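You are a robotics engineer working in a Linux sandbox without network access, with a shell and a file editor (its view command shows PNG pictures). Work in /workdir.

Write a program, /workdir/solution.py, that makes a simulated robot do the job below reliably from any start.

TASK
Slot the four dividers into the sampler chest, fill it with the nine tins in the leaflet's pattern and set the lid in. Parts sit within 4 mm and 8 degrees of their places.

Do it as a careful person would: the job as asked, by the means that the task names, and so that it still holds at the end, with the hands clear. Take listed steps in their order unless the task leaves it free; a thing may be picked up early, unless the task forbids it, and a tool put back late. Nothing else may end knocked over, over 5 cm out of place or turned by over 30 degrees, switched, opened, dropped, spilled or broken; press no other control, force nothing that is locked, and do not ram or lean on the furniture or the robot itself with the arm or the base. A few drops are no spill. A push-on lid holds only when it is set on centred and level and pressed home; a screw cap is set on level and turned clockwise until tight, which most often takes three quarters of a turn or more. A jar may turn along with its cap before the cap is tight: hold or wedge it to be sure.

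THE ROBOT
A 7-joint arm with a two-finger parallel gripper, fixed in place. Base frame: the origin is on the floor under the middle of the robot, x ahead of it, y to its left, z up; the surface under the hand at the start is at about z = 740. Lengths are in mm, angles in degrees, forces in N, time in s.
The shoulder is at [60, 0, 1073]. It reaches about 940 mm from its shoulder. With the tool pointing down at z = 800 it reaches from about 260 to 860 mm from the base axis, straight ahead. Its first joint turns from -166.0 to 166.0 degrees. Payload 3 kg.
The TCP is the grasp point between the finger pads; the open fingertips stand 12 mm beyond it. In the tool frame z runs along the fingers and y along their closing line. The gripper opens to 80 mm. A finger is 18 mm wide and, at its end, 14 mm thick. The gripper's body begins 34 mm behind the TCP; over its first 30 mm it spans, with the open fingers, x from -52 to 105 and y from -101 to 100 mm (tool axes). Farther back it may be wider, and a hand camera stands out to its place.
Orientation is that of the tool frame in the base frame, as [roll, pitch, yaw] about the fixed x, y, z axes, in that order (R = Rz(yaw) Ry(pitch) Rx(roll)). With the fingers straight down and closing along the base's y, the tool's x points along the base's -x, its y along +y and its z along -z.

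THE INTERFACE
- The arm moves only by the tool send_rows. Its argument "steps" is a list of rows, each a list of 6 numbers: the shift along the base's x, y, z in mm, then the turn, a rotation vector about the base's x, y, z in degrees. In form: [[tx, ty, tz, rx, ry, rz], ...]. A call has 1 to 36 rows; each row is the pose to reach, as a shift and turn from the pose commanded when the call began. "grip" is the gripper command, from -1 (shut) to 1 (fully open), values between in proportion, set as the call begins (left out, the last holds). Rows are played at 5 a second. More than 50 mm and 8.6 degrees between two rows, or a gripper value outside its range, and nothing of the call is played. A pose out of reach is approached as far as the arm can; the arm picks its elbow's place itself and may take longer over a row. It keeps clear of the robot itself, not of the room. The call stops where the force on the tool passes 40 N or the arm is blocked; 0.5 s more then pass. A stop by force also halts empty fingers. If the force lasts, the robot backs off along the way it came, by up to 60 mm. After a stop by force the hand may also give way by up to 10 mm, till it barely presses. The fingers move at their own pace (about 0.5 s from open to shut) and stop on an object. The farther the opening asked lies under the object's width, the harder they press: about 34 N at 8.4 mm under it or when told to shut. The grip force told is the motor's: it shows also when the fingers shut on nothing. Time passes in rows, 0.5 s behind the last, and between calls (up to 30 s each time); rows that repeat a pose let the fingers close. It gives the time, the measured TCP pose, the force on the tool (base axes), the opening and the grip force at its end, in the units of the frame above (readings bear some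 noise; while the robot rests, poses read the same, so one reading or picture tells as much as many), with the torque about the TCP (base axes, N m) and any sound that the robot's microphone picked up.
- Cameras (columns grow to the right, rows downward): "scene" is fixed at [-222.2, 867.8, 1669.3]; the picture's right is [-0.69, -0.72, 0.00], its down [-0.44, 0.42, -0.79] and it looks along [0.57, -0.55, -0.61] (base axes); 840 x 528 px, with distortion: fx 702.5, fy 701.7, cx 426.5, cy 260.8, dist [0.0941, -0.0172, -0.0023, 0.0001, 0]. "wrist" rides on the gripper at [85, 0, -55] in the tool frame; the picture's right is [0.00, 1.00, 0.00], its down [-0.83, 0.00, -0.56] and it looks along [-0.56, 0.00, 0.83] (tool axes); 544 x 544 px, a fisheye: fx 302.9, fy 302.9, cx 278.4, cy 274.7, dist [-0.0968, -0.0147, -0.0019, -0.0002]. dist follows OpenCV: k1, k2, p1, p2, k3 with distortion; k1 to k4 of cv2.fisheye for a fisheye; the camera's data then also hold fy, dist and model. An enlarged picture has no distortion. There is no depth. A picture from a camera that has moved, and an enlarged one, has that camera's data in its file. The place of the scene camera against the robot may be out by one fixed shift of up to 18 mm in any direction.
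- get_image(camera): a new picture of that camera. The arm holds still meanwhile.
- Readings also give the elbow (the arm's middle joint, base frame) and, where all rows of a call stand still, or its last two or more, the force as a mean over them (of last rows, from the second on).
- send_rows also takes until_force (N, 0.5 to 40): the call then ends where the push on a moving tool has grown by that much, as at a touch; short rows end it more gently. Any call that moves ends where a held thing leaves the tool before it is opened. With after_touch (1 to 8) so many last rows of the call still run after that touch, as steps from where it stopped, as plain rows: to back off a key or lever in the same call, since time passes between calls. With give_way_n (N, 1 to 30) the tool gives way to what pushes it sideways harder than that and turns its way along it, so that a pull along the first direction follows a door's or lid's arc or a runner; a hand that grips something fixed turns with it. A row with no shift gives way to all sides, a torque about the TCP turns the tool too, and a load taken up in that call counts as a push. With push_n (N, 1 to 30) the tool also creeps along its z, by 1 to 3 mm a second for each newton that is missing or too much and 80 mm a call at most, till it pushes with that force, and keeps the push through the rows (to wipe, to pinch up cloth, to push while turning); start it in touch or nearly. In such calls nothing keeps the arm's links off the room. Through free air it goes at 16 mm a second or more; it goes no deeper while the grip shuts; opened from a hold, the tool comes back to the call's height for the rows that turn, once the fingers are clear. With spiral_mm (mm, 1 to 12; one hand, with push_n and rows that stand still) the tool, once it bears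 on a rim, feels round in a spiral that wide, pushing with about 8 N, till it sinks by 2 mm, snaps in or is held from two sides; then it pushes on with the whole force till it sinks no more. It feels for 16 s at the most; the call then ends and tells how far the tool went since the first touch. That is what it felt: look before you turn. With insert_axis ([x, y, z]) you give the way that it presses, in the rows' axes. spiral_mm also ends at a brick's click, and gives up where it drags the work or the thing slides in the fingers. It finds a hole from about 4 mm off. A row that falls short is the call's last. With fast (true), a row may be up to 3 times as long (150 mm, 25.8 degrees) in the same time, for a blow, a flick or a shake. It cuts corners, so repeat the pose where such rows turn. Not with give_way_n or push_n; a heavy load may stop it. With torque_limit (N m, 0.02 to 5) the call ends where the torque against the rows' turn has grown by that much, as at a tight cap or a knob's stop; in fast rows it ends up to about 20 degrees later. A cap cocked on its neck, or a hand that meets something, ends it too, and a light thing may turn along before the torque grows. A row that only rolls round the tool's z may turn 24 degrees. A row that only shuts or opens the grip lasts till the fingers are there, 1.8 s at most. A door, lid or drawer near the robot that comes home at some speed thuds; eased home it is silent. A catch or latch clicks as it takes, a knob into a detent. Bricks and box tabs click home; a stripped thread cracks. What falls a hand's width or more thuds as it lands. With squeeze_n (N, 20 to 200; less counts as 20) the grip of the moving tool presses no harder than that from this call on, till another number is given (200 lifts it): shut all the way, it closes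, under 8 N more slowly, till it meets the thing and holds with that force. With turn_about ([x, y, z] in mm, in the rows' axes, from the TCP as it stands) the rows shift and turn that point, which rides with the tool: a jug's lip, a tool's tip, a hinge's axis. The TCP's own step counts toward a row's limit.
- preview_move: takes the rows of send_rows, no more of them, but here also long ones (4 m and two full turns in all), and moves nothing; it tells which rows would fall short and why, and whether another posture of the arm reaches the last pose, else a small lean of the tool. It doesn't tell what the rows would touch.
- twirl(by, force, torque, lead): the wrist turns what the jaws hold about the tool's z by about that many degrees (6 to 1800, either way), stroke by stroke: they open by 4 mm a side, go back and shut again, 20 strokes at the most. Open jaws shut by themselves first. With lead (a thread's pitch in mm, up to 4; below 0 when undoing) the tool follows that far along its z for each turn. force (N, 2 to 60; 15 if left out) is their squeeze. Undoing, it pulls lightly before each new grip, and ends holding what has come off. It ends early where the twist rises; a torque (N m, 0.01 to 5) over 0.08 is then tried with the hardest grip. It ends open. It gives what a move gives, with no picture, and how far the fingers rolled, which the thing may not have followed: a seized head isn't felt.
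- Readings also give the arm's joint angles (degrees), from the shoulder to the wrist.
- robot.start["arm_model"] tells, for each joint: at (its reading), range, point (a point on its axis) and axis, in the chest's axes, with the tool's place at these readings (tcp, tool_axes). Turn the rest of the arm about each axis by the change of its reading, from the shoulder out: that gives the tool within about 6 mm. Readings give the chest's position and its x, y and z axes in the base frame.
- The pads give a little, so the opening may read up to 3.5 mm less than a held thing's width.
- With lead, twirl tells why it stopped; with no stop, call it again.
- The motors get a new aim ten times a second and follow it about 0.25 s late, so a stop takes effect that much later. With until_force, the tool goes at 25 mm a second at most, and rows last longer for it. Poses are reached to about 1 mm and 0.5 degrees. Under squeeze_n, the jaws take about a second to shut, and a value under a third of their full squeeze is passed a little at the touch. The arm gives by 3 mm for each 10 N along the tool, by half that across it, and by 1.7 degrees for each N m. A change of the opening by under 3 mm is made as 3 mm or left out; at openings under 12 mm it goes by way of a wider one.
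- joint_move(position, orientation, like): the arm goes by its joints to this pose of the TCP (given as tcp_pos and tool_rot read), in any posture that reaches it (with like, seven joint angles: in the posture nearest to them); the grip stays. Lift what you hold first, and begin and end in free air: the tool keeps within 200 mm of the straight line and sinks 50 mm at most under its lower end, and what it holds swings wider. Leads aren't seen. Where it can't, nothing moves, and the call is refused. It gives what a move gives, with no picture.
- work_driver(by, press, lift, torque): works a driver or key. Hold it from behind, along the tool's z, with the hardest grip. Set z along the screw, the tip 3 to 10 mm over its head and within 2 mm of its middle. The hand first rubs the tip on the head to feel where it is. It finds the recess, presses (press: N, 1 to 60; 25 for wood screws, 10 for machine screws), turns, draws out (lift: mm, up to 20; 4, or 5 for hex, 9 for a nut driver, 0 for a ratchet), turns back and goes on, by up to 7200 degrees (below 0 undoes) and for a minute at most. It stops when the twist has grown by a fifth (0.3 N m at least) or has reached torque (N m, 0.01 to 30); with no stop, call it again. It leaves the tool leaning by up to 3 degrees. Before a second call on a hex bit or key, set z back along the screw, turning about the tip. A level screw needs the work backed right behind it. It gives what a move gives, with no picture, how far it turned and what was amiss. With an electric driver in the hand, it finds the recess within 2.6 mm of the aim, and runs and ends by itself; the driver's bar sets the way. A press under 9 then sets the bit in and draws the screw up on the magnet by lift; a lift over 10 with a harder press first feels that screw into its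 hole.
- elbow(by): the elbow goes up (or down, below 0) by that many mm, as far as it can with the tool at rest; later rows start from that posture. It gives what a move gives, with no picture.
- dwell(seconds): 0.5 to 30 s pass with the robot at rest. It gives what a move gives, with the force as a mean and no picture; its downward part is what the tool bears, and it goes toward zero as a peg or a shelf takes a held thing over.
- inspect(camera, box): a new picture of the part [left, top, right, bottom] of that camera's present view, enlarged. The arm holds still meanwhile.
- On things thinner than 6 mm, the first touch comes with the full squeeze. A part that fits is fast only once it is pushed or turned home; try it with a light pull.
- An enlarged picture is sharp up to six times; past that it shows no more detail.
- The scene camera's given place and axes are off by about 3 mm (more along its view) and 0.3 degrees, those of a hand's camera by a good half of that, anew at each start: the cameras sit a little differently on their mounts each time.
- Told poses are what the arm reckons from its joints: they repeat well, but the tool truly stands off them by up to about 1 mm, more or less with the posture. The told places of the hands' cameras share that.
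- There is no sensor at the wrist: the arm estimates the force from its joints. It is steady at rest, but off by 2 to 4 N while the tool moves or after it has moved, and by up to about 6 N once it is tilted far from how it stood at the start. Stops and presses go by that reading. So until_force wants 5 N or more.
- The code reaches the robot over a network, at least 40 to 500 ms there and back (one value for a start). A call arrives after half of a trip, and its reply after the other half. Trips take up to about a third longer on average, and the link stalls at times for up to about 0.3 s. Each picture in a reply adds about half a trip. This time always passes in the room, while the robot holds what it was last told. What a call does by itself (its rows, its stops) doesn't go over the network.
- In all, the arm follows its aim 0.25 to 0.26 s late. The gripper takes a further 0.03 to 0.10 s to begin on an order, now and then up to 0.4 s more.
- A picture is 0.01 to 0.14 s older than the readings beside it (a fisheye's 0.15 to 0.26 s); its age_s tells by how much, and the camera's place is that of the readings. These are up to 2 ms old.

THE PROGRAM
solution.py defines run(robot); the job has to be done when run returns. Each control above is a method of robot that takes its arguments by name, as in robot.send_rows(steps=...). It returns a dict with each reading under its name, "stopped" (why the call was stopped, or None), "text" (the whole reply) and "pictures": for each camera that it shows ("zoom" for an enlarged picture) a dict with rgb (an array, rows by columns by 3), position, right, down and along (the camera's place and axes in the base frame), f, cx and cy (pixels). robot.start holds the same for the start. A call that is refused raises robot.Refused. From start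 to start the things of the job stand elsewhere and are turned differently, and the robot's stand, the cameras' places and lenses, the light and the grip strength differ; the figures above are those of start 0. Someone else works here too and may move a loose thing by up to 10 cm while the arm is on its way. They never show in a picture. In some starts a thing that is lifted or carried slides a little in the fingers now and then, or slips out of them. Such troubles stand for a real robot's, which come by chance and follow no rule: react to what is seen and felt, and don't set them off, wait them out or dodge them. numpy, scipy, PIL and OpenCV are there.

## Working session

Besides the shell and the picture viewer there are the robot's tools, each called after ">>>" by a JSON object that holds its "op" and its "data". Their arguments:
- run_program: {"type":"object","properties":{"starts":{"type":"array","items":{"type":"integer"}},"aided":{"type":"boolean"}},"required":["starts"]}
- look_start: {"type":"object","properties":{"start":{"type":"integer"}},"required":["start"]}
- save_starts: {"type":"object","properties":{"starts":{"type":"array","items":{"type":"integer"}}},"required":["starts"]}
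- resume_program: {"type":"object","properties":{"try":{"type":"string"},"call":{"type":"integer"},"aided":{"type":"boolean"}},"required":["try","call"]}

Start 0 reads:
time: 0.0
tcp_pos: [393.3, 117.3, 1079.3]
tool_rot: [179.9, -0.1, 180.0]
wrist_force: [0.0, 0.0, 0.0]
torque: [0.0, 0.0, 0.0]
finger_gap: 80.0
gripper_force: 0.1
joint angles: [19.8, -35.5, -0.5, 151.1, -0.2, 64.4, 19.6]
elbow: [-49.0, -39.8, 1377.9]
chest position: [0.0, -0.0, 1072.9]
chest axes: [[1.0, 0.0, 0.0], [0.0, 1.0, 0.0], [0.0, 0.0, 1.0]]
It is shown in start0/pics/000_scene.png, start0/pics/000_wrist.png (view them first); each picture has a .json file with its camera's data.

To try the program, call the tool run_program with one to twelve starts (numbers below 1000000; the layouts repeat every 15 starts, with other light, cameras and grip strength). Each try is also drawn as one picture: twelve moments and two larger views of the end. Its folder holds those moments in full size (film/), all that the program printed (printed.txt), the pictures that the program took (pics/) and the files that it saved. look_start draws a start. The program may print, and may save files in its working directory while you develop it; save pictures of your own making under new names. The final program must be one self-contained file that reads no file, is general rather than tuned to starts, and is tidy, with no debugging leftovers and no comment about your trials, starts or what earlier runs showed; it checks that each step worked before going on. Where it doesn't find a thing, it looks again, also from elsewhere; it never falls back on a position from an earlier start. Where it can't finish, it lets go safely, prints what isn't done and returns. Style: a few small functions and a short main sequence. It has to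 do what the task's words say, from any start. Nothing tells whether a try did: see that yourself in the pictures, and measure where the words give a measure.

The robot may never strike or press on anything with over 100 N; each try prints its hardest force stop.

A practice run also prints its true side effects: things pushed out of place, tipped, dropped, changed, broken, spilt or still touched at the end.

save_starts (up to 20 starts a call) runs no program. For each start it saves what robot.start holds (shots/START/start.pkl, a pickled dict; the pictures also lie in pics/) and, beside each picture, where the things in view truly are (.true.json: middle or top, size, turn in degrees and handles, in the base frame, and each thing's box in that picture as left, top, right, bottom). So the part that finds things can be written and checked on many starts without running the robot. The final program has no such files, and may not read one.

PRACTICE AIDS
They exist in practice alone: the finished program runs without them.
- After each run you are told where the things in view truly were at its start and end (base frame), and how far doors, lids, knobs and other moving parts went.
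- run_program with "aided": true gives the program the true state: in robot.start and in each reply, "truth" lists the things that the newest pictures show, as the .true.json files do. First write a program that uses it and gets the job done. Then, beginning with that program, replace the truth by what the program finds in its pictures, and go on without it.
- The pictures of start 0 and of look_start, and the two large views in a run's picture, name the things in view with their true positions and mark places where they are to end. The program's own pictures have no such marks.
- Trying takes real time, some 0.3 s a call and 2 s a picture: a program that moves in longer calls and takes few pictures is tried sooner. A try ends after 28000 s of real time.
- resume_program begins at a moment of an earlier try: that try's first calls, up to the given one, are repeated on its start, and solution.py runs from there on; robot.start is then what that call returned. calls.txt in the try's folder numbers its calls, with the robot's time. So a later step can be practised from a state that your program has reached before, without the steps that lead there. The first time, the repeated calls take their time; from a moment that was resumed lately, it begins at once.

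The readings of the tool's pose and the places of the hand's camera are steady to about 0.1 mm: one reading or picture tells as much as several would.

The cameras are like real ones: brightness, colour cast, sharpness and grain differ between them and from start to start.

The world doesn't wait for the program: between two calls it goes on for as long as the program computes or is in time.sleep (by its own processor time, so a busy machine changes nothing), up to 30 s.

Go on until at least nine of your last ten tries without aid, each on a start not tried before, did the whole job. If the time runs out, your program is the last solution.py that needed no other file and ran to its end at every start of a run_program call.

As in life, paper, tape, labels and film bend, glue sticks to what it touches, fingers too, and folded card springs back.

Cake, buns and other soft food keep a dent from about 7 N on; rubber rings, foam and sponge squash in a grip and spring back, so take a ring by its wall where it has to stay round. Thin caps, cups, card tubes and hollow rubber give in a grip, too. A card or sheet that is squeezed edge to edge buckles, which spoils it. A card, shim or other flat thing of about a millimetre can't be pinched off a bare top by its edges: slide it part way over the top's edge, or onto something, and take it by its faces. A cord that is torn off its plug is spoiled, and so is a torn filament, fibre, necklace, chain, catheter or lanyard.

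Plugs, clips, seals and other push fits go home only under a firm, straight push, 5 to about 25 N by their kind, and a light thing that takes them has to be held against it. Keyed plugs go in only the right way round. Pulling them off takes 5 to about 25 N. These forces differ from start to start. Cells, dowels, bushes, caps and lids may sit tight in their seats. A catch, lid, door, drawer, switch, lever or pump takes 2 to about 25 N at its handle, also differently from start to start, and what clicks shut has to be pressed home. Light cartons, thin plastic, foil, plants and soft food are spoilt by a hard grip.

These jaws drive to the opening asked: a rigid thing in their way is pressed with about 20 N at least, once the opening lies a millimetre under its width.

```bash
cd /workdir; ls -laR . | head -50; cat start0/pics/*.json; nproc; free -g; python3 -c "import cv2, scipy, numpy; print(cv2.__version__, scipy.__version__, numpy.__version__)"
```

```text
.:
total 16
drwxr-xr-x  4 agent agent 4096 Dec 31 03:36 .
drwxr-xr-x 22 root  root  4096 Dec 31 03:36 ..
drwxr-xr-x  2 agent agent 4096 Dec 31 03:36 pics
drwxr-xr-x  3 agent agent 4096 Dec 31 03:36 start0

./pics:
total 8
drwxr-xr-x 2 agent agent 4096 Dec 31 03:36 .
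drwxr-xr-x 4 agent agent 4096 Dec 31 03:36 ..

./start0:
total 12
drwxr-xr-x 3 agent agent 4096 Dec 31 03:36 .
drwxr-xr-x 4 agent agent 4096 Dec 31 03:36 ..
drwxr-xr-x 2 agent agent 4096 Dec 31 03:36 pics

./start0/pics:
total 1060
drwxr-xr-x 2 agent agent   4096 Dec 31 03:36 .
drwxr-xr-x 3 agent agent   4096 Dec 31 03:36 ..
-rw-r--r-- 1 agent agent    276 Jan  1  1970 000_scene.json
-rw-r--r-- 1 agent agent 662067 Jan  1  1970 000_scene.png
-rw-r--r-- 1 agent agent    271 Jan  1  1970 000_wrist.json
-rw-r--r-- 1 agent agent 404061 Jan  1  1970 000_wrist.png
{"position": [-222.2, 867.8, 1669.3], "right": [-0.6915, -0.7224, 0.0], "down": [-0.443, 0.4241, -0.7899], "along": [0.5706, -0.5462, -0.6132], "f": 702.5, "cx": 426.5, "cy": 260.8, "fy": 701.7, "dist": [0.0941, -0.0172, -0.0023, 0.0001, 0], "model": "radial", "age_s": 0.115}{"position": [308.4, 117.0, 1134.2], "right": [-0.0004, 1.0, 0.0008], "down": [0.827, -0.0001, 0.5621], "along": [0.5621, 0.0009, -0.827], "f": 302.9, "cx": 278.4, "cy": 274.7, "fy": 302.9, "dist": [-0.0968, -0.0147, -0.0019, -0.0002], "model": "fisheye", "age_s": 0.206}2
               total        used        free      shared  buff/cache   available
Mem:               3           0           3           0           0           3
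Swap:              0           0           0
4.12.0 1.16.1 2.3.5
```

View /workdir/start0/pics/000_scene.png

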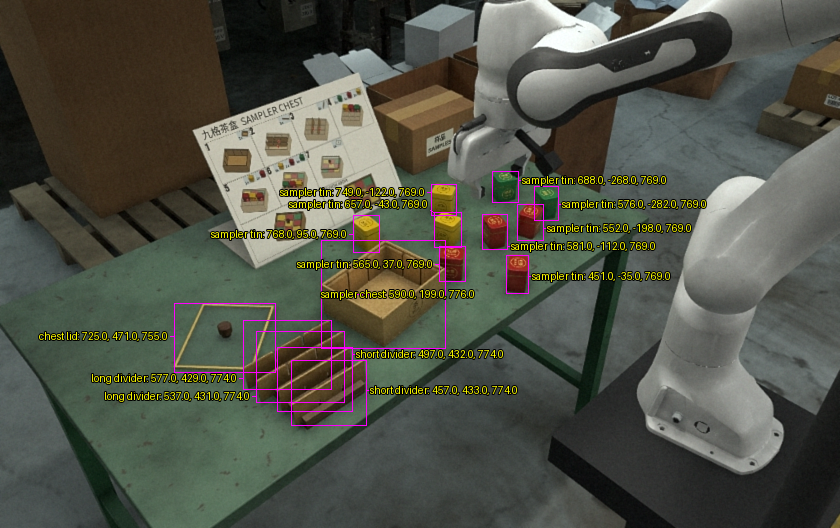

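View /workdir/start0/pics/000_wrist.png

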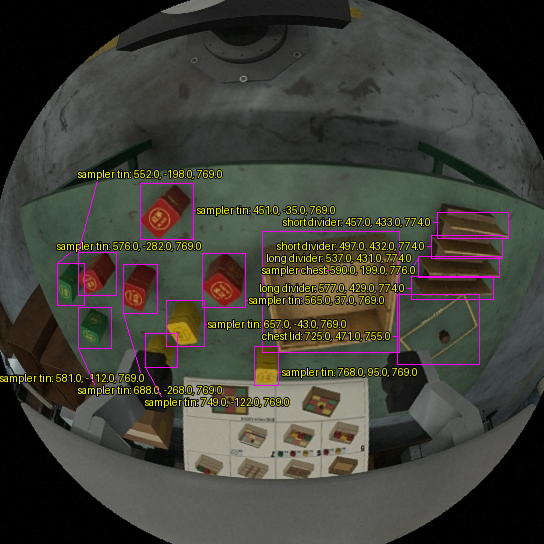

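>>> {"op": "save_starts", "data": {"starts": [0,1,2,3,4,5,6,7,8,9,10,11,12,13,14]}}

```text
shots/0: start.pkl, pics/000_scene.true.json, pics/000_wrist.true.json
shots/1: start.pkl, pics/000_scene.true.json, pics/000_wrist.true.json
shots/2: start.pkl, pics/000_scene.true.json, pics/000_wrist.true.json
shots/3: start.pkl, pics/000_scene.true.json, pics/000_wrist.true.json
shots/4: start.pkl, pics/000_scene.true.json, pics/000_wrist.true.json
shots/5: start.pkl, pics/000_scene.true.json, pics/000_wrist.true.json
shots/6: start.pkl, pics/000_scene.true.json, pics/000_wrist.true.json
shots/7: start.pkl, pics/000_scene.true.json, pics/000_wrist.true.json
shots/8: start.pkl, pics/000_scene.true.json, pics/000_wrist.true.json
shots/9: start.pkl, pics/000_scene.true.json, pics/000_wrist.true.json
shots/10: start.pkl, pics/000_scene.true.json, pics/000_wrist.true.json
shots/11: start.pkl, pics/000_scene.true.json, pics/000_wrist.true.json
shots/12: start.pkl, pics/000_scene.true.json, pics/000_wrist.true.json
shots/13: start.pkl, pics/000_scene.true.json, pics/000_wrist.true.json
shots/14: start.pkl, pics/000_scene.true.json, pics/000_wrist.true.json
```

```bash
cd /workdir; ls -R shots/0; cat shots/0/pics/000_scene.true.json; echo; python3 -c "
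import pickle
s=pickle.load(open('shots/0/start.pkl','rb'))
for k,v in s.items():
    if k=='pictures':
        for c,p in v.items():
            print(c,{a:(b if a!='rgb' else b.shape) for a,b in p.items()})
    else: print(k,v)
"
```

```text
shots/0:
pics
start.pkl

shots/0/pics:
000_scene.json
000_scene.png
000_scene.true.json
000_wrist.json
000_wrist.png
000_wrist.true.json
{"time_s": 0.0, "things": [{"name": "sampler chest", "centre": [590.0, 199.0, 776.0], "size": [185.0, 155.0, 72.0], "yaw": -82.0, "tilt": 0, "foot_top_z": [740.0, 812.0], "box": [321, 240, 445, 348]}, {"name": "long divider", "centre": [537.0, 431.0, 774.0], "size": [173.0, 3.0, 52.0], "yaw": -92.0, "tilt": 0, "foot_top_z": [748.0, 800.0], "box": [256, 331, 344, 402]}, {"name": "short divider", "centre": [457.0, 433.0, 774.0], "size": [143.0, 3.0, 52.0], "yaw": -92.0, "tilt": 0, "foot_top_z": [748.0, 800.0], "box": [291, 360, 366, 425]}, {"name": "long divider", "centre": [577.0, 429.0, 774.0], "size": [173.0, 3.0, 52.0], "yaw": -92.0, "tilt": 0, "foot_top_z": [748.0, 800.0], "box": [243, 320, 331, 389]}, {"name": "short divider", "centre": [497.0, 432.0, 774.0], "size": [143.0, 3.0, 52.0], "yaw": -92.0, "tilt": 0, "foot_top_z": [748.0, 800.0], "box": [277, 347, 352, 411]}, {"name": "sampler tin", "centre": [768.0, 95.0, 769.0], "size": [50.0, 40.0, 58.0], "yaw": -6.0, "tilt": 0, "foot_top_z": [740.0, 798.0], "box": [353, 215, 379, 252]}, {"name": "sampler tin", "centre": [451.0, -35.0, 769.0], "size": [50.0, 40.0, 58.0], "yaw": 129.0, "tilt": 0, "foot_top_z": [740.0, 798.0], "box": [506, 255, 528, 293]}, {"name": "sampler tin", "centre": [576.0, -282.0, 769.0], "size": [50.0, 40.0, 58.0], "yaw": -25.0, "tilt": 0, "foot_top_z": [740.0, 798.0], "box": [534, 186, 558, 220]}, {"name": "sampler tin",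 "centre": [581.0, -112.0, 769.0], "size": [50.0, 40.0, 58.0], "yaw": -23.0, "tilt": 0, "foot_top_z": [740.0, 798.0], "box": [482, 214, 507, 249]}, {"name": "sampler tin", "centre": [657.0, -43.0, 769.0], "size": [50.0, 40.0, 58.0], "yaw": -166.0, "tilt": 0, "foot_top_z": [740.0, 798.0], "box": [434, 212, 461, 247]}, {"name": "sampler tin", "centre": [552.0, -198.0, 769.0], "size": [50.0, 40.0, 58.0], "yaw": -74.0, "tilt": 0, "foot_top_z": [740.0, 798.0], "box": [517, 204, 543, 240]}, {"name": "sampler tin", "centre": [688.0, -268.0, 769.0], "size": [50.0, 40.0, 58.0], "yaw": -114.0, "tilt": 0, "foot_top_z": [740.0, 798.0], "box": [492, 171, 518, 202]}, {"name": "sampler tin", "centre": [565.0, 37.0, 769.0], "size": [50.0, 40.0, 58.0], "yaw": -142.0, "tilt": 0, "foot_top_z": [740.0, 798.0], "box": [439, 246, 465, 281]}, {"name": "sampler tin", "centre": [749.0, -122.0, 769.0], "size": [50.0, 40.0, 58.0], "yaw": -150.0, "tilt": 0, "foot_top_z": [740.0, 798.0], "box": [431, 184, 456, 215]}, {"name": "chest lid", "centre": [725.0, 471.0, 755.0], "size": [173.0, 143.0, 30.0], "yaw": -47.0, "tilt": 0, "foot_top_z": [740.0, 770.0], "box": [174, 303, 275, 372]}]}
stopped None
text time: 0.0
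tcp_pos: [393.3, 117.3, 1079.3]
tool_rot: [179.9, -0.1, 180.0]
wrist_force: [0.0, 0.0, 0.0]
torque: [0.0, 0.0, 0.0]
finger_gap: 80.0
gripper_force: 0.1
joint angles: [19.8, -35.5, -0.5, 151.1, -0.2, 64.4, 19.6]
elbow: [-49.0, -39.8, 1377.9]
chest position: [0.0, -0.0, 1072.9]
chest axes: [[1.0, 0.0, 0.0], [0.0, 1.0, 0.0], [0.0, 0.0, 1.0]]
time 0.0
tcp_pos [393.3, 117.3, 1079.3]
tool_rot [179.9, -0.1, 180.0]
wrist_force [0.0, 0.0, 0.0]
torque [0.0, 0.0, 0.0]
finger_gap 80.0
gripper_force 0.1
joint angles [19.8, -35.5, -0.5, 151.1, -0.2, 64.4, 19.6]
elbow [-49.0, -39.8, 1377.9]
chest position [0.0, -0.0, 1072.9]
chest axes [[1.0, 0.0, 0.0], [0.0, 1.0, 0.0], [0.0, 0.0, 1.0]]
scene {'position': array([-222.2,  867.8, 1669.3]), 'right': array([-0.6915, -0.7224,  0.    ]), 'down': array([-0.443 ,  0.4241, -0.7899]), 'along': array([ 0.5706, -0.5462, -0.6132]), 'f': 702.5, 'cx': 426.5, 'cy': 260.8, 'fy': 701.7, 'dist': array([ 0.0941, -0.0172, -0.0023,  0.0001,  0.    ]), 'model': 'radial', 'age_s': 0.115, 'rgb': (528, 840, 3)}
wrist {'position': array([ 308.4,  117. , 1134.2]), 'right': array([-4.e-04,  1.e+00,  8.e-04]), 'down': array([ 8.270e-01, -1.000e-04,  5.621e-01]), 'along': array([ 0.5621,  0.0009, -0.827 ]), 'f': 302.9, 'cx': 278.4, 'cy': 274.7, 'fy': 302.9, 'dist': array([-0.0968, -0.0147, -0.0019, -0.0002]), 'model': 'fisheye', 'age_s': 0.206, 'rgb': (544, 544, 3)}
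arm_model {'at': [19.84, -35.54, -0.47, 151.15, -0.21, 64.43, 19.59], 'range': [[-164.0, 164.0], [-99.0, 99.0], [-164.0, 164.0], [6.0, 174.0], [-164.0, 164.0], [-33.0, 179.0], [-209.0, 119.0]], 'point': [[60.0, 0.0, 0.0], [60.0, 0.0, 0.0], [-112.8, -62.3, 257.1], [-49.4, -40.2, 305.1], [310.6, 87.5, 213.5], [310.6, 87.5, 213.5], [393.4, 117.0, 106.4]], 'axis': [[0.0, 0.0, 1.0], [-0.3394, 0.9406, 0.0], [-0.5467, -0.1973, 0.8138], [-0.3332, 0.9429, 0.0047], [0.8495, 0.3023, -0.4323], [-0.3346, 0.9424, 0.0015], [-0.0013, 0.0012, -1.0]], 'slides': [False, False, False, False, False, False, False], 'tcp': [393.2, 117.2, 6.4], 'tool_axes': [[-1.0, 0.0007, 0.0013], [0.0007, 1.0, 0.0012], [-0.0013, 0.0012, -1.0]]}
```

```bash
cd /workdir; python3 -c "
import json,pickle,glob
for i in range(15):
    s=pickle.load(open(f'shots/{i}/start.pkl','rb'))
    print('==',i,s['tcp_pos'],s['tool_rot'],s['joint angles'],s['chest position'],s['scene']['position'],s['scene']['f'],s['wrist']['f'],s['wrist']['model'],s['wrist']['rgb'].shape)
    seen=[]
    for c in ('scene','wrist'):
        for t in json.load(open(f'shots/{i}/pics/000_{c}.true.json'))['things']:
            k=(t['name'],t['centre'],t['size'],t['yaw'],t['foot_top_z'])
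            if k not in seen: seen.append(k)
    for k in seen: print('   ',*k)
"
python3 -c "
from PIL import Image
for g in range(3):
    im=Image.new('RGB',(1680,528*3))
    for j in range(5):
        i=g*5+j
        im.paste(Image.open(f'/workdir/shots/{i}/pics/000_scene.png'),((j%2)*840,(j//2)*528))
    im.save(f'/tmp/m{g}.png')
"
```

```text
Traceback (most recent call last):
  File "<string>", line 5, in <module>
    print('==',i,s['tcp_pos'],s['tool_rot'],s['joint angles'],s['chest position'],s['scene']['position'],s['scene']['f'],s['wrist']['f'],s['wrist']['model'],s['wrist']['rgb'].shape)
                                                                                  ~^^^^^^^^^
KeyError: 'scene'
```

View /tmp/m0.png

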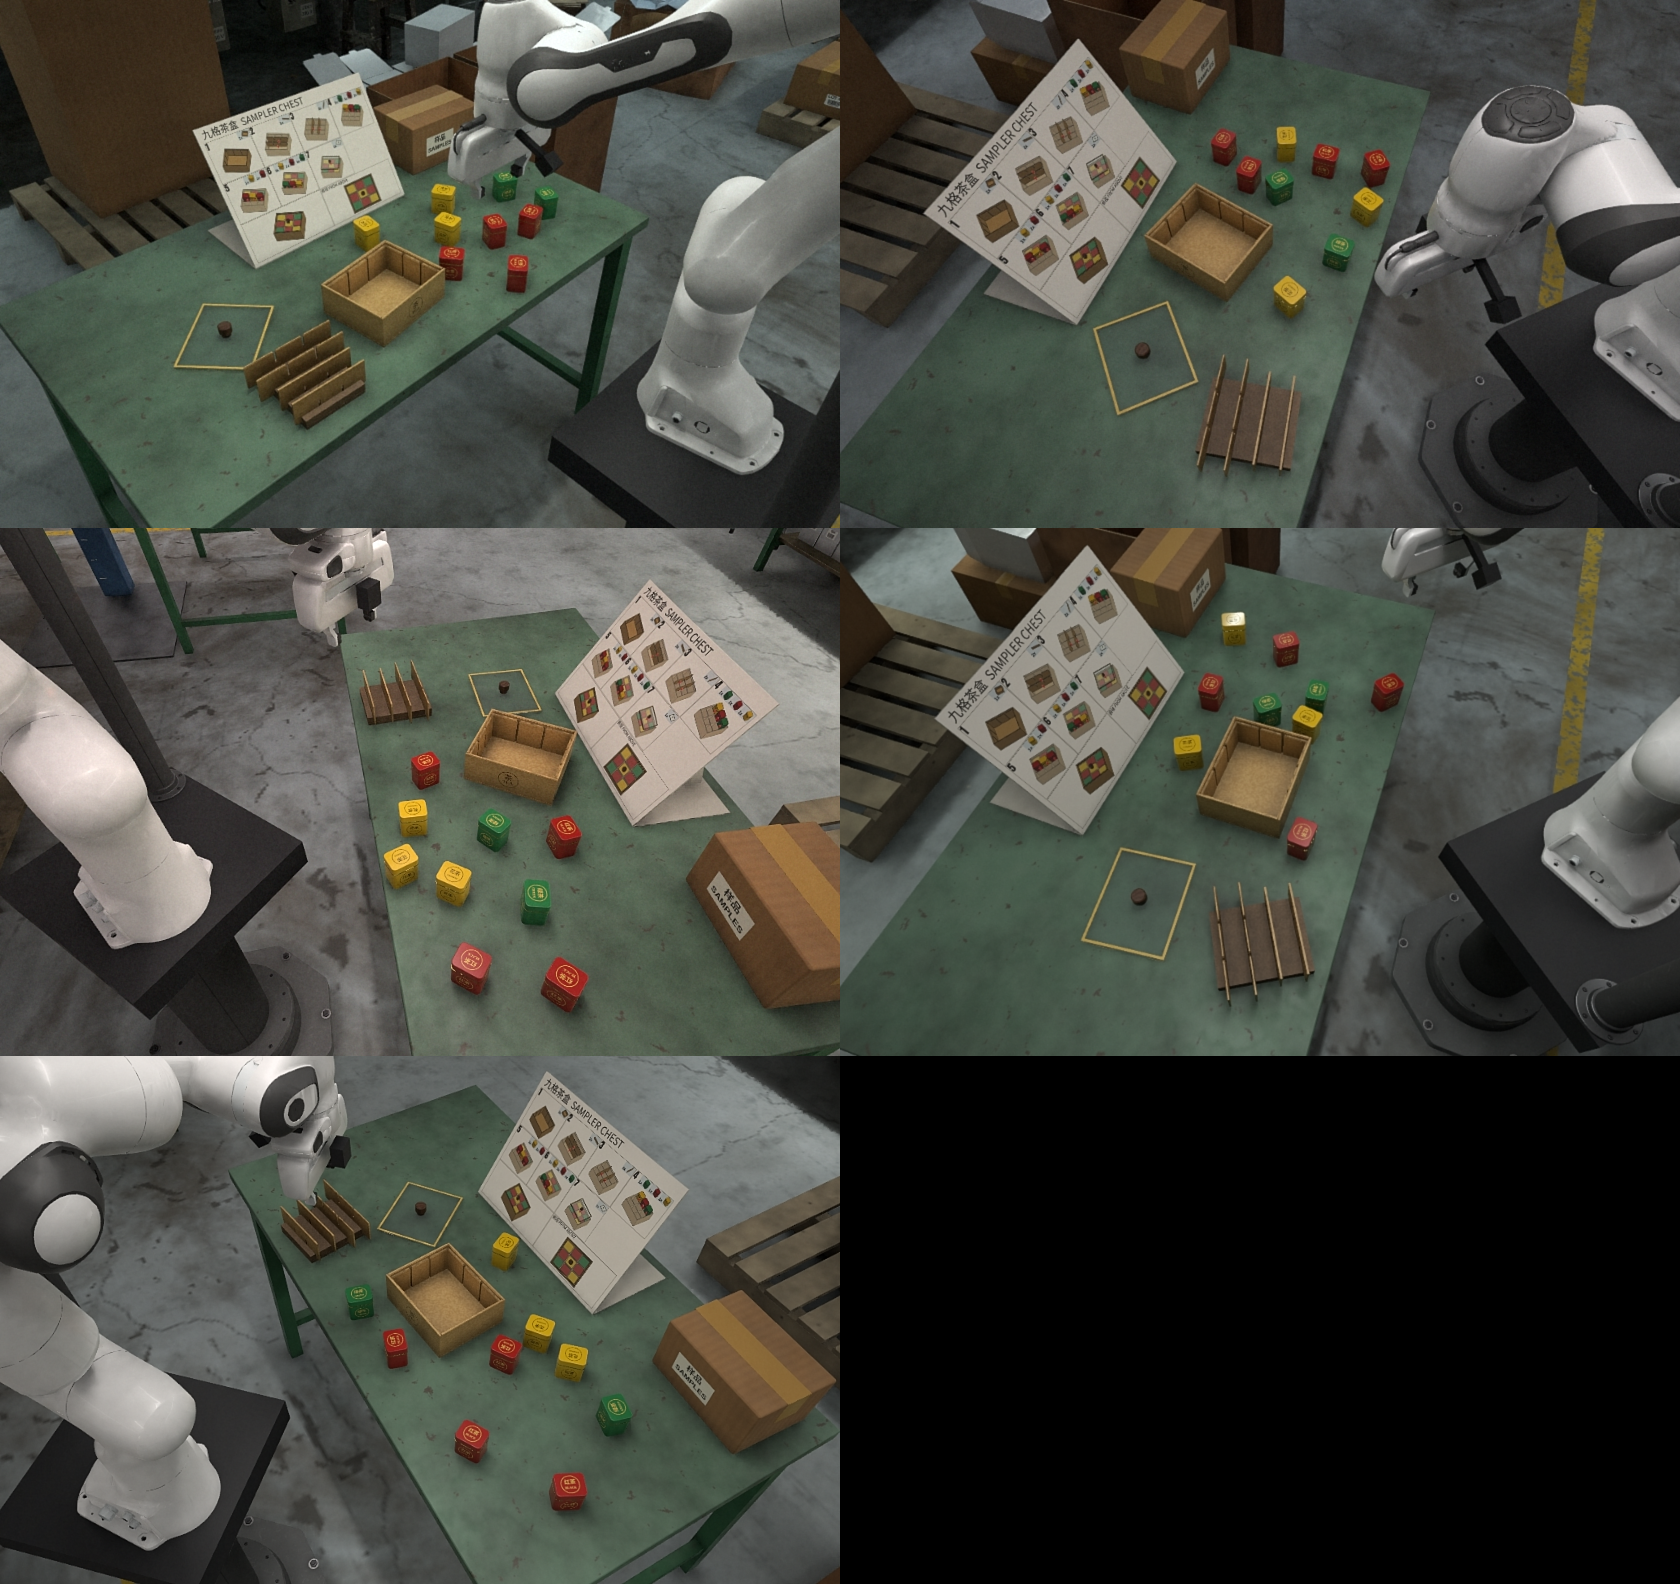

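```bash
cd /workdir; python3 -c "
import json,pickle,glob
for i in range(15):
    s=pickle.load(open(f'shots/{i}/start.pkl','rb'))
    p=s['pictures']
    print('==',i,s['tcp_pos'],s['tool_rot'],s['joint angles'],s['chest position'],p['scene']['position'],p['scene']['f'],p['wrist']['f'],p['wrist']['model'],p['wrist']['rgb'].shape, p['wrist']['position'])
    seen=[]
    for c in ('scene','wrist'):
        for t in json.load(open(f'shots/{i}/pics/000_{c}.true.json'))['things']:
            k=(t['name'],t['centre'],t['size'],t['yaw'],t['foot_top_z'])
            if k not in seen: seen.append(k)
    for k in seen:
        if k[0]!='sampler tin': print('   ',*k)
    print('    tins',[(int(k[1][0]),int(k[1][1]),int(k[3])) for k in seen if k[0]=='sampler tin'], set(tuple(k[2]) for k in seen if k[0]=='sampler tin'))
"

```

```text
== 0 [393.3, 117.3, 1079.3] [179.9, -0.1, 180.0] [19.8, -35.5, -0.5, 151.1, -0.2, 64.4, 19.6] [0.0, -0.0, 1072.9] [-222.2  867.8 1669.3] 702.5 302.9 fisheye (544, 544, 3) [ 308.4  117.  1134.2]
    sampler chest [590.0, 199.0, 776.0] [185.0, 155.0, 72.0] -82.0 [740.0, 812.0]
    long divider [537.0, 431.0, 774.0] [173.0, 3.0, 52.0] -92.0 [748.0, 800.0]
    short divider [457.0, 433.0, 774.0] [143.0, 3.0, 52.0] -92.0 [748.0, 800.0]
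    long divider [577.0, 429.0, 774.0] [173.0, 3.0, 52.0] -92.0 [748.0, 800.0]
    short divider [497.0, 432.0, 774.0] [143.0, 3.0, 52.0] -92.0 [748.0, 800.0]
    chest lid [725.0, 471.0, 755.0] [173.0, 143.0, 30.0] -47.0 [740.0, 770.0]
    tins [(768, 95, -6), (451, -35, 129), (576, -282, -25), (581, -112, -23), (657, -43, -166), (552, -198, -74), (688, -268, -114), (565, 37, -142), (749, -122, -150)] {(50.0, 40.0, 58.0)}
== 1 [198.7, 395.8, 1005.3] [180.0, 0.0, 179.8] [69.5, -17.1, 1.2, 147.7, 0.5, 49.4, 70.6] [0.1, -0.1, 1073.0] [ -38.9  761.8 1638.8] 530.5 302.9 fisheye (544, 544, 3) [ 113.4  395.9 1059.7]
    sampler chest [535.0, 615.0, 776.0] [185.0, 155.0, 72.0] -149.0 [740.0, 812.0]
    long divider [204.0, 700.0, 774.0] [173.0, 3.0, 52.0] -35.0 [748.0, 800.0]
    short divider [158.0, 634.0, 774.0] [143.0, 3.0, 52.0] -35.0 [748.0, 800.0]
    long divider [227.0, 733.0, 774.0] [173.0, 3.0, 52.0] -35.0 [748.0, 800.0]
    short divider [181.0, 667.0, 774.0] [143.0, 3.0, 52.0] -35.0 [748.0, 800.0]
    chest lid [380.0, 803.0, 755.0] [173.0, 143.0, 30.0] 179.0 [740.0, 770.0]
    divider stand [193.0, 683.0, 751.0] [120.0, 150.0, 22.0] -35.0 [740.0, 762.0]
    tins [(708, 370, -23), (628, 315, -134), (605, 435, 95), (661, 479, 131), (484, 299, 20), (757, 497, -52), (411, 403, -139), (566, 230, 174), (363, 530, 20)] {(50.0, 40.0, 58.0)}
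== 2 [138.1, 448.9, 1062.6] [-179.9, 0.0, -179.9] [78.8, -15.2, 1.3, 136.6, 0.4, 58.6, 79.8] [0.0, -0.1, 1073.0] [ 688.7 -154.1 1536.3] 524.2 302.9 fisheye (544, 544, 3) [  52.8  448.5 1117.1]
    sampler chest [408.0, 613.0, 776.0] [185.0, 155.0, 72.0] -171.0 [740.0, 812.0]
    long divider [81.0, 659.0, 774.0] [173.0, 3.0, 52.0] -43.0 [748.0, 800.0]
    short divider [26.0, 600.0, 774.0] [143.0, 3.0, 52.0] -43.0 [748.0, 800.0]
    long divider [108.0, 688.0, 774.0] [173.0, 3.0, 52.0] -43.0 [748.0, 800.0]
    short divider [54.0, 630.0, 774.0] [143.0, 3.0, 52.0] -43.0 [748.0, 800.0]
    chest lid [261.0, 826.0, 755.0] [173.0, 143.0, 30.0] 132.0 [740.0, 770.0]
    divider stand [67.0, 644.0, 751.0] [120.0, 150.0, 22.0] -43.0 [740.0, 762.0]
    tins [(453, 274, 6), (266, 474, -119), (455, 413, 172), (672, 218, 176), (360, 256, -116), (550, 164, -176), (582, 317, -61), (566, 467, -40), (316, 356, -139)] {(50.0, 40.0, 58.0)}
== 3 [468.6, 125.8, 1049.9] [180.0, 0.0, -180.0] [16.7, -19.3, 0.4, 142.6, 0.2, 56.7, 17.0] [0.0, 0.1, 1072.9] [-101.8  696.1 1655. ] 558.8 302.9 fisheye (544, 544, 3) [ 383.5  125.8 1104.4]
    sampler chest [417.0, 471.0, 776.0] [185.0, 155.0, 72.0] -45.0 [740.0, 812.0]
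    long divider [146.0, 612.0, 774.0] [173.0, 3.0, 52.0] -16.0 [748.0, 800.0]
    short divider [124.0, 535.0, 774.0] [143.0, 3.0, 52.0] -16.0 [748.0, 800.0]
    long divider [157.0, 650.0, 774.0] [173.0, 3.0, 52.0] -16.0 [748.0, 800.0]
    short divider [135.0, 573.0, 774.0] [143.0, 3.0, 52.0] -16.0 [748.0, 800.0]
    chest lid [293.0, 742.0, 755.0] [173.0, 143.0, 30.0] 141.0 [740.0, 770.0]
    tins [(792, 350, 69), (644, 466, 137), (537, 280, -41), (687, 275, 81), (485, 329, 34), (488, 144, 95), (550, 384, -94), (267, 453, 130), (523, 563, -107)] {(50.0, 40.0, 58.0)}
== 4 [182.0, 462.0, 1071.7] [-179.9, 0.0, -180.0] [73.8, -11.8, 1.3, 131.8, 0.2, 60.1, 75.1] [-0.0, 0.1, 1073.0] [ 589.1 -369.8 1879.4] 702.5 302.9 fisheye (544, 544, 3) [  97.   462.  1126.4]
    sampler chest [391.0, 502.0, 776.0] [185.0, 155.0, 72.0] -40.0 [740.0, 812.0]
    long divider [96.0, 661.0, 774.0] [173.0, 3.0, 52.0] -36.0 [748.0, 800.0]
    short divider [48.0, 596.0, 774.0] [143.0, 3.0, 52.0] -36.0 [748.0, 800.0]
    long divider [119.0, 693.0, 774.0] [173.0, 3.0, 52.0] -36.0 [748.0, 800.0]
    short divider [72.0, 628.0, 774.0] [143.0, 3.0, 52.0] -36.0 [748.0, 800.0]
    chest lid [272.0, 755.0, 755.0] [173.0, 143.0, 30.0] 82.0 [740.0, 770.0]
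    divider stand [84.0, 644.0, 751.0] [120.0, 150.0, 22.0] -36.0 [740.0, 762.0]
    tins [(587, 470, 171), (332, 363, 117), (744, 328, 120), (535, 404, 166), (657, 419, -180), (515, 210, -16), (230, 453, 29), (687, 163, 19), (482, 665, -107)] {(50.0, 40.0, 58.0)}
== 5 [546.2, 41.7, 1074.6] [180.0, 0.0, -179.9] [4.8, -10.2, 0.1, 129.7, 0.0, 60.5, 4.9] [-0.0, -0.0, 1072.8] [-847.2  689.1 1858.5] 702.5 302.9 fisheye (544, 544, 3) [ 461.    41.8 1129.4]
    sampler chest [507.0, 407.0, 776.0] [185.0, 155.0, 72.0] -154.0 [740.0, 812.0]
    long divider [175.0, 533.0, 774.0] [173.0, 3.0, 52.0] -33.0 [748.0, 800.0]
    short divider [132.0, 466.0, 774.0] [143.0, 3.0, 52.0] -33.0 [748.0, 800.0]
    long divider [197.0, 566.0, 774.0] [173.0, 3.0, 52.0] -33.0 [748.0, 800.0]
    short divider [153.0, 499.0, 774.0] [143.0, 3.0, 52.0] -33.0 [748.0, 800.0]
    chest lid [401.0, 701.0, 755.0] [173.0, 143.0, 30.0] 9.0 [740.0, 770.0]
    tins [(628, 169, 69), (547, 207, -55), (779, 64, 158), (572, 30, -145), (793, 261, -146), (487, 80, -47), (326, 267, -100), (445, 234, 3), (655, 273, 118)] {(50.0, 40.0, 58.0)}
== 6 [93.3, -480.3, 1101.5] [-180.0, 0.0, 179.9] [-84.5, -12.7, -1.4, 128.2, -0.3, 64.5, -85.7] [0.1, 0.0, 1072.9] [ 864.1  692.9 1566.5] 702.5 302.9 fisheye (544, 544, 3) [   8.1 -480.  1156.1]
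    sampler chest [601.0, -383.0, 776.0] [185.0, 155.0, 72.0] 123.0 [740.0, 812.0]
    long divider [737.0, -133.0, 774.0] [173.0, 3.0, 52.0] -106.0 [748.0, 800.0]
    short divider [661.0, -110.0, 774.0] [143.0, 3.0, 52.0] -106.0 [748.0, 800.0]
    long divider [776.0, -144.0, 774.0] [173.0, 3.0, 52.0] -106.0 [748.0, 800.0]
    short divider [699.0, -122.0, 774.0] [143.0, 3.0, 52.0] -106.0 [748.0, 800.0]
    chest lid [856.0, -280.0, 755.0] [173.0, 143.0, 30.0] -44.0 [740.0, 770.0]
    tins [(474, -243, -163), (577, -181, -117), (402, -318, -36), (218, -546, 96), (605, -680, 156), (321, -470, 16), (410, -426, -135), (299, -582, -165), (448, -643, -42)] {(50.0, 40.0, 58.0)}
== 7 [51.4, 473.1, 1016.9] [179.9, 0.0, -179.9] [63.6, -9.9, 27.0, 137.2, 5.7, 51.7, 86.7] [0.1, -0.0, 1073.1] [ 822.2 -306.5 1387.6] 591.3 302.9 fisheye (544, 544, 3) [ -33.8  472.9 1071.7]
    sampler chest [408.0, 466.0, 776.0] [185.0, 155.0, 72.0] -42.0 [740.0, 812.0]
    long divider [199.0, 609.0, 774.0] [173.0, 3.0, 52.0] -18.0 [748.0, 800.0]
    short divider [175.0, 533.0, 774.0] [143.0, 3.0, 52.0] -18.0 [748.0, 800.0]
    long divider [211.0, 647.0, 774.0] [173.0, 3.0, 52.0] -18.0 [748.0, 800.0]
    short divider [187.0, 571.0, 774.0] [143.0, 3.0, 52.0] -18.0 [748.0, 800.0]
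    chest lid [365.0, 725.0, 755.0] [173.0, 143.0, 30.0] -46.0 [740.0, 770.0]
    divider stand [193.0, 590.0, 751.0] [120.0, 150.0, 22.0] -18.0 [740.0, 762.0]
    tins [(551, 158, -78), (432, 273, 93), (652, 358, 79), (284, 390, -90), (607, 74, 31), (575, 415, -57), (637, 479, -86), (668, 217, -57), (537, 595, 11)] {(50.0, 40.0, 58.0)}
== 8 [137.0, 470.2, 1056.3] [180.0, 0.0, 180.0] [78.2, -11.2, 2.4, 133.5, 0.6, 57.7, 80.3] [-0.2, 0.1, 1073.1] [ 891.8 -490.4 1622.2] 702.5 302.9 fisheye (544, 544, 3) [  51.9  470.  1111. ]
    sampler chest [476.0, 570.0, 776.0] [185.0, 155.0, 72.0] 177.0 [740.0, 812.0]
    long divider [151.0, 689.0, 774.0] [173.0, 3.0, 52.0] -35.0 [748.0, 800.0]
    short divider [105.0, 623.0, 774.0] [143.0, 3.0, 52.0] -35.0 [748.0, 800.0]
    long divider [174.0, 721.0, 774.0] [173.0, 3.0, 52.0] -35.0 [748.0, 800.0]
    short divider [128.0, 656.0, 774.0] [143.0, 3.0, 52.0] -35.0 [748.0, 800.0]
    chest lid [307.0, 833.0, 755.0] [173.0, 143.0, 30.0] 72.0 [740.0, 770.0]
    divider stand [140.0, 672.0, 751.0] [120.0, 150.0, 22.0] -35.0 [740.0, 762.0]
    tins [(282, 498, 173), (625, 413, 137), (531, 336, 113), (608, 283, 129), (676, 340, 13), (721, 417, -85), (602, 162, 9), (831, 310, 168), (431, 324, 164)] {(50.0, 40.0, 58.0)}
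== 9 [248.4, 430.7, 1059.9] [-180.0, 0.0, -179.9] [65.8, -12.5, 0.5, 134.3, 0.1, 58.2, 66.2] [-0.0, 0.0, 1072.7] [ 470.8 -136.9 1643.6] 616.0 302.9 fisheye (544, 544, 3) [ 163.5  430.6 1114.8]
    sampler chest [322.0, 634.0, 776.0] [185.0, 155.0, 72.0] 143.0 [740.0, 812.0]
    long divider [86.0, 568.0, 774.0] [173.0, 3.0, 52.0] -47.0 [748.0, 800.0]
    short divider [28.0, 513.0, 774.0] [143.0, 3.0, 52.0] -47.0 [748.0, 800.0]
    long divider [115.0, 596.0, 774.0] [173.0, 3.0, 52.0] -47.0 [748.0, 800.0]
    short divider [57.0, 541.0, 774.0] [143.0, 3.0, 52.0] -47.0 [748.0, 800.0]
    chest lid [147.0, 839.0, 755.0] [173.0, 143.0, 30.0] 37.0 [740.0, 770.0]
    divider stand [71.0, 554.0, 751.0] [120.0, 150.0, 22.0] -47.0 [740.0, 762.0]
    tins [(220, 513, 30), (444, 370, -133), (409, 482, -103), (598, 367, 26), (712, 283, -129), (526, 553, -17), (350, 378, -57), (599, 218, 96), (458, 199, -112)] {(50.0, 40.0, 58.0)}
== 10 [387.9, 403.6, 1015.0] [180.0, 0.0, 180.0] [50.1, -1.0, 0.8, 128.5, 0.0, 52.5, 50.9] [-0.1, 0.0, 1072.8] [ 506.7 -399.2 1868.1] 702.5 302.9 fisheye (544, 544, 3) [ 303.   403.6 1069.5]
    sampler chest [459.0, 534.0, 776.0] [185.0, 155.0, 72.0] -132.0 [740.0, 812.0]
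    long divider [168.0, 657.0, 774.0] [173.0, 3.0, 52.0] -15.0 [748.0, 800.0]
    short divider [148.0, 580.0, 774.0] [143.0, 3.0, 52.0] -15.0 [748.0, 800.0]
    long divider [178.0, 696.0, 774.0] [173.0, 3.0, 52.0] -15.0 [748.0, 800.0]
    short divider [158.0, 618.0, 774.0] [143.0, 3.0, 52.0] -15.0 [748.0, 800.0]
    chest lid [360.0, 759.0, 755.0] [173.0, 143.0, 30.0] -165.0 [740.0, 770.0]
    divider stand [163.0, 638.0, 751.0] [120.0, 150.0, 22.0] -15.0 [740.0, 762.0]
    tins [(599, 620, -154), (716, 367, -87), (781, 264, 2), (498, 277, 87), (357, 373, 117), (577, 214, 134), (611, 486, 113), (676, 138, 152), (428, 343, -136)] {(50.0, 40.0, 58.0)}
== 11 [442.2, 142.8, 1025.8] [-180.0, 0.1, -180.0] [18.4, -21.1, 2.1, 148.0, 0.9, 53.0, 19.7] [-0.0, 0.1, 1073.0] [-428.9  550.8 1449.9] 605.5 302.9 fisheye (544, 544, 3) [ 357.1  143.  1080.4]
    sampler chest [372.0, 593.0, 776.0] [185.0, 155.0, 72.0] -145.0 [740.0, 812.0]
    long divider [131.0, 713.0, 774.0] [173.0, 3.0, 52.0] -44.0 [748.0, 800.0]
    short divider [76.0, 655.0, 774.0] [143.0, 3.0, 52.0] -44.0 [748.0, 800.0]
    long divider [159.0, 742.0, 774.0] [173.0, 3.0, 52.0] -44.0 [748.0, 800.0]
    short divider [103.0, 684.0, 774.0] [143.0, 3.0, 52.0] -44.0 [748.0, 800.0]
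    chest lid [278.0, 794.0, 755.0] [173.0, 143.0, 30.0] -51.0 [740.0, 770.0]
    tins [(560, 611, -45), (335, 395, -105), (408, 312, -5), (692, 279, 49), (805, 274, -143), (461, 382, 17), (682, 421, -29), (511, 268, 152), (513, 510, 180)] {(50.0, 40.0, 58.0)}
== 12 [135.9, 385.3, 1103.0] [-180.0, 0.0, -179.9] [78.7, -28.8, 0.1, 142.6, 0.0, 66.2, 78.7] [-0.0, -0.1, 1073.0] [ 574.9 -197.  1655.2] 556.7 302.9 fisheye (544, 544, 3) [  50.8  385.2 1157.6]
    sampler chest [496.0, 516.0, 776.0] [185.0, 155.0, 72.0] 122.0 [740.0, 812.0]
    long divider [208.0, 547.0, 774.0] [173.0, 3.0, 52.0] -29.0 [748.0, 800.0]
    short divider [169.0, 477.0, 774.0] [143.0, 3.0, 52.0] -29.0 [748.0, 800.0]
    long divider [227.0, 582.0, 774.0] [173.0, 3.0, 52.0] -29.0 [748.0, 800.0]
    short divider [188.0, 512.0, 774.0] [143.0, 3.0, 52.0] -29.0 [748.0, 800.0]
    chest lid [331.0, 736.0, 755.0] [173.0, 143.0, 30.0] -109.0 [740.0, 770.0]
    divider stand [198.0, 529.0, 751.0] [120.0, 150.0, 22.0] -29.0 [740.0, 762.0]
    tins [(675, 172, 24), (569, 252, 30), (754, 246, 59), (453, 291, 3), (578, 135, -176), (556, 354, 62), (772, 91, -154), (736, 358, -81), (315, 432, -70)] {(50.0, 40.0, 58.0)}
== 13 [-141.6, 463.9, 1094.1] [-180.0, 0.0, -180.0] [83.2, -9.3, 28.9, 124.4, 5.0, 63.9, 109.6] [0.2, 0.1, 1073.0] [ 218.6 -175.  1705.9] 689.7 302.9 fisheye (544, 544, 3) [-226.5  463.7 1148.7]
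    sampler chest [220.0, 410.0, 776.0] [185.0, 155.0, 72.0] -118.0 [740.0, 812.0]
    long divider [2.0, 655.0, 774.0] [173.0, 3.0, 52.0] -45.0 [748.0, 800.0]
    short divider [-54.0, 599.0, 774.0] [143.0, 3.0, 52.0] -45.0 [748.0, 800.0]
    long divider [30.0, 684.0, 774.0] [173.0, 3.0, 52.0] -45.0 [748.0, 800.0]
    short divider [-26.0, 627.0, 774.0] [143.0, 3.0, 52.0] -45.0 [748.0, 800.0]
    chest lid [78.0, 807.0, 755.0] [173.0, 143.0, 30.0] 133.0 [740.0, 770.0]
    divider stand [-12.0, 641.0, 751.0] [120.0, 150.0, 22.0] -45.0 [740.0, 762.0]
    tins [(663, 294, -33), (24, 497, 47), (292, 573, -108), (460, 136, 89), (550, 431, 140), (369, 266, -129), (591, 215, 178), (432, 338, 176), (438, 476, -64)] {(50.0, 40.0, 58.0)}
== 14 [169.3, 378.5, 1107.5] [-180.0, 0.0, -180.0] [72.9, -28.8, 0.9, 141.9, 0.5, 66.8, 73.4] [0.1, -0.2, 1073.0] [ 530.4 -785.1 2085.5] 702.5 302.9 fisheye (544, 544, 3) [  84.   378.5 1162.1]
    sampler chest [446.0, 602.0, 776.0] [185.0, 155.0, 72.0] 129.0 [740.0, 812.0]
    long divider [106.0, 685.0, 774.0] [173.0, 3.0, 52.0] -31.0 [748.0, 800.0]
    short divider [65.0, 616.0, 774.0] [143.0, 3.0, 52.0] -31.0 [748.0, 800.0]
    long divider [127.0, 719.0, 774.0] [173.0, 3.0, 52.0] -31.0 [748.0, 800.0]
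    short divider [85.0, 650.0, 774.0] [143.0, 3.0, 52.0] -31.0 [748.0, 800.0]
    chest lid [273.0, 782.0, 755.0] [173.0, 143.0, 30.0] 129.0 [740.0, 770.0]
    tins [(413, 434, 162), (454, 247, 31), (673, 332, 28), (601, 101, -21), (615, 513, 166), (767, 257, 20), (289, 548, -67), (558, 261, -113), (513, 145, -82)] {(50.0, 40.0, 58.0)}
```

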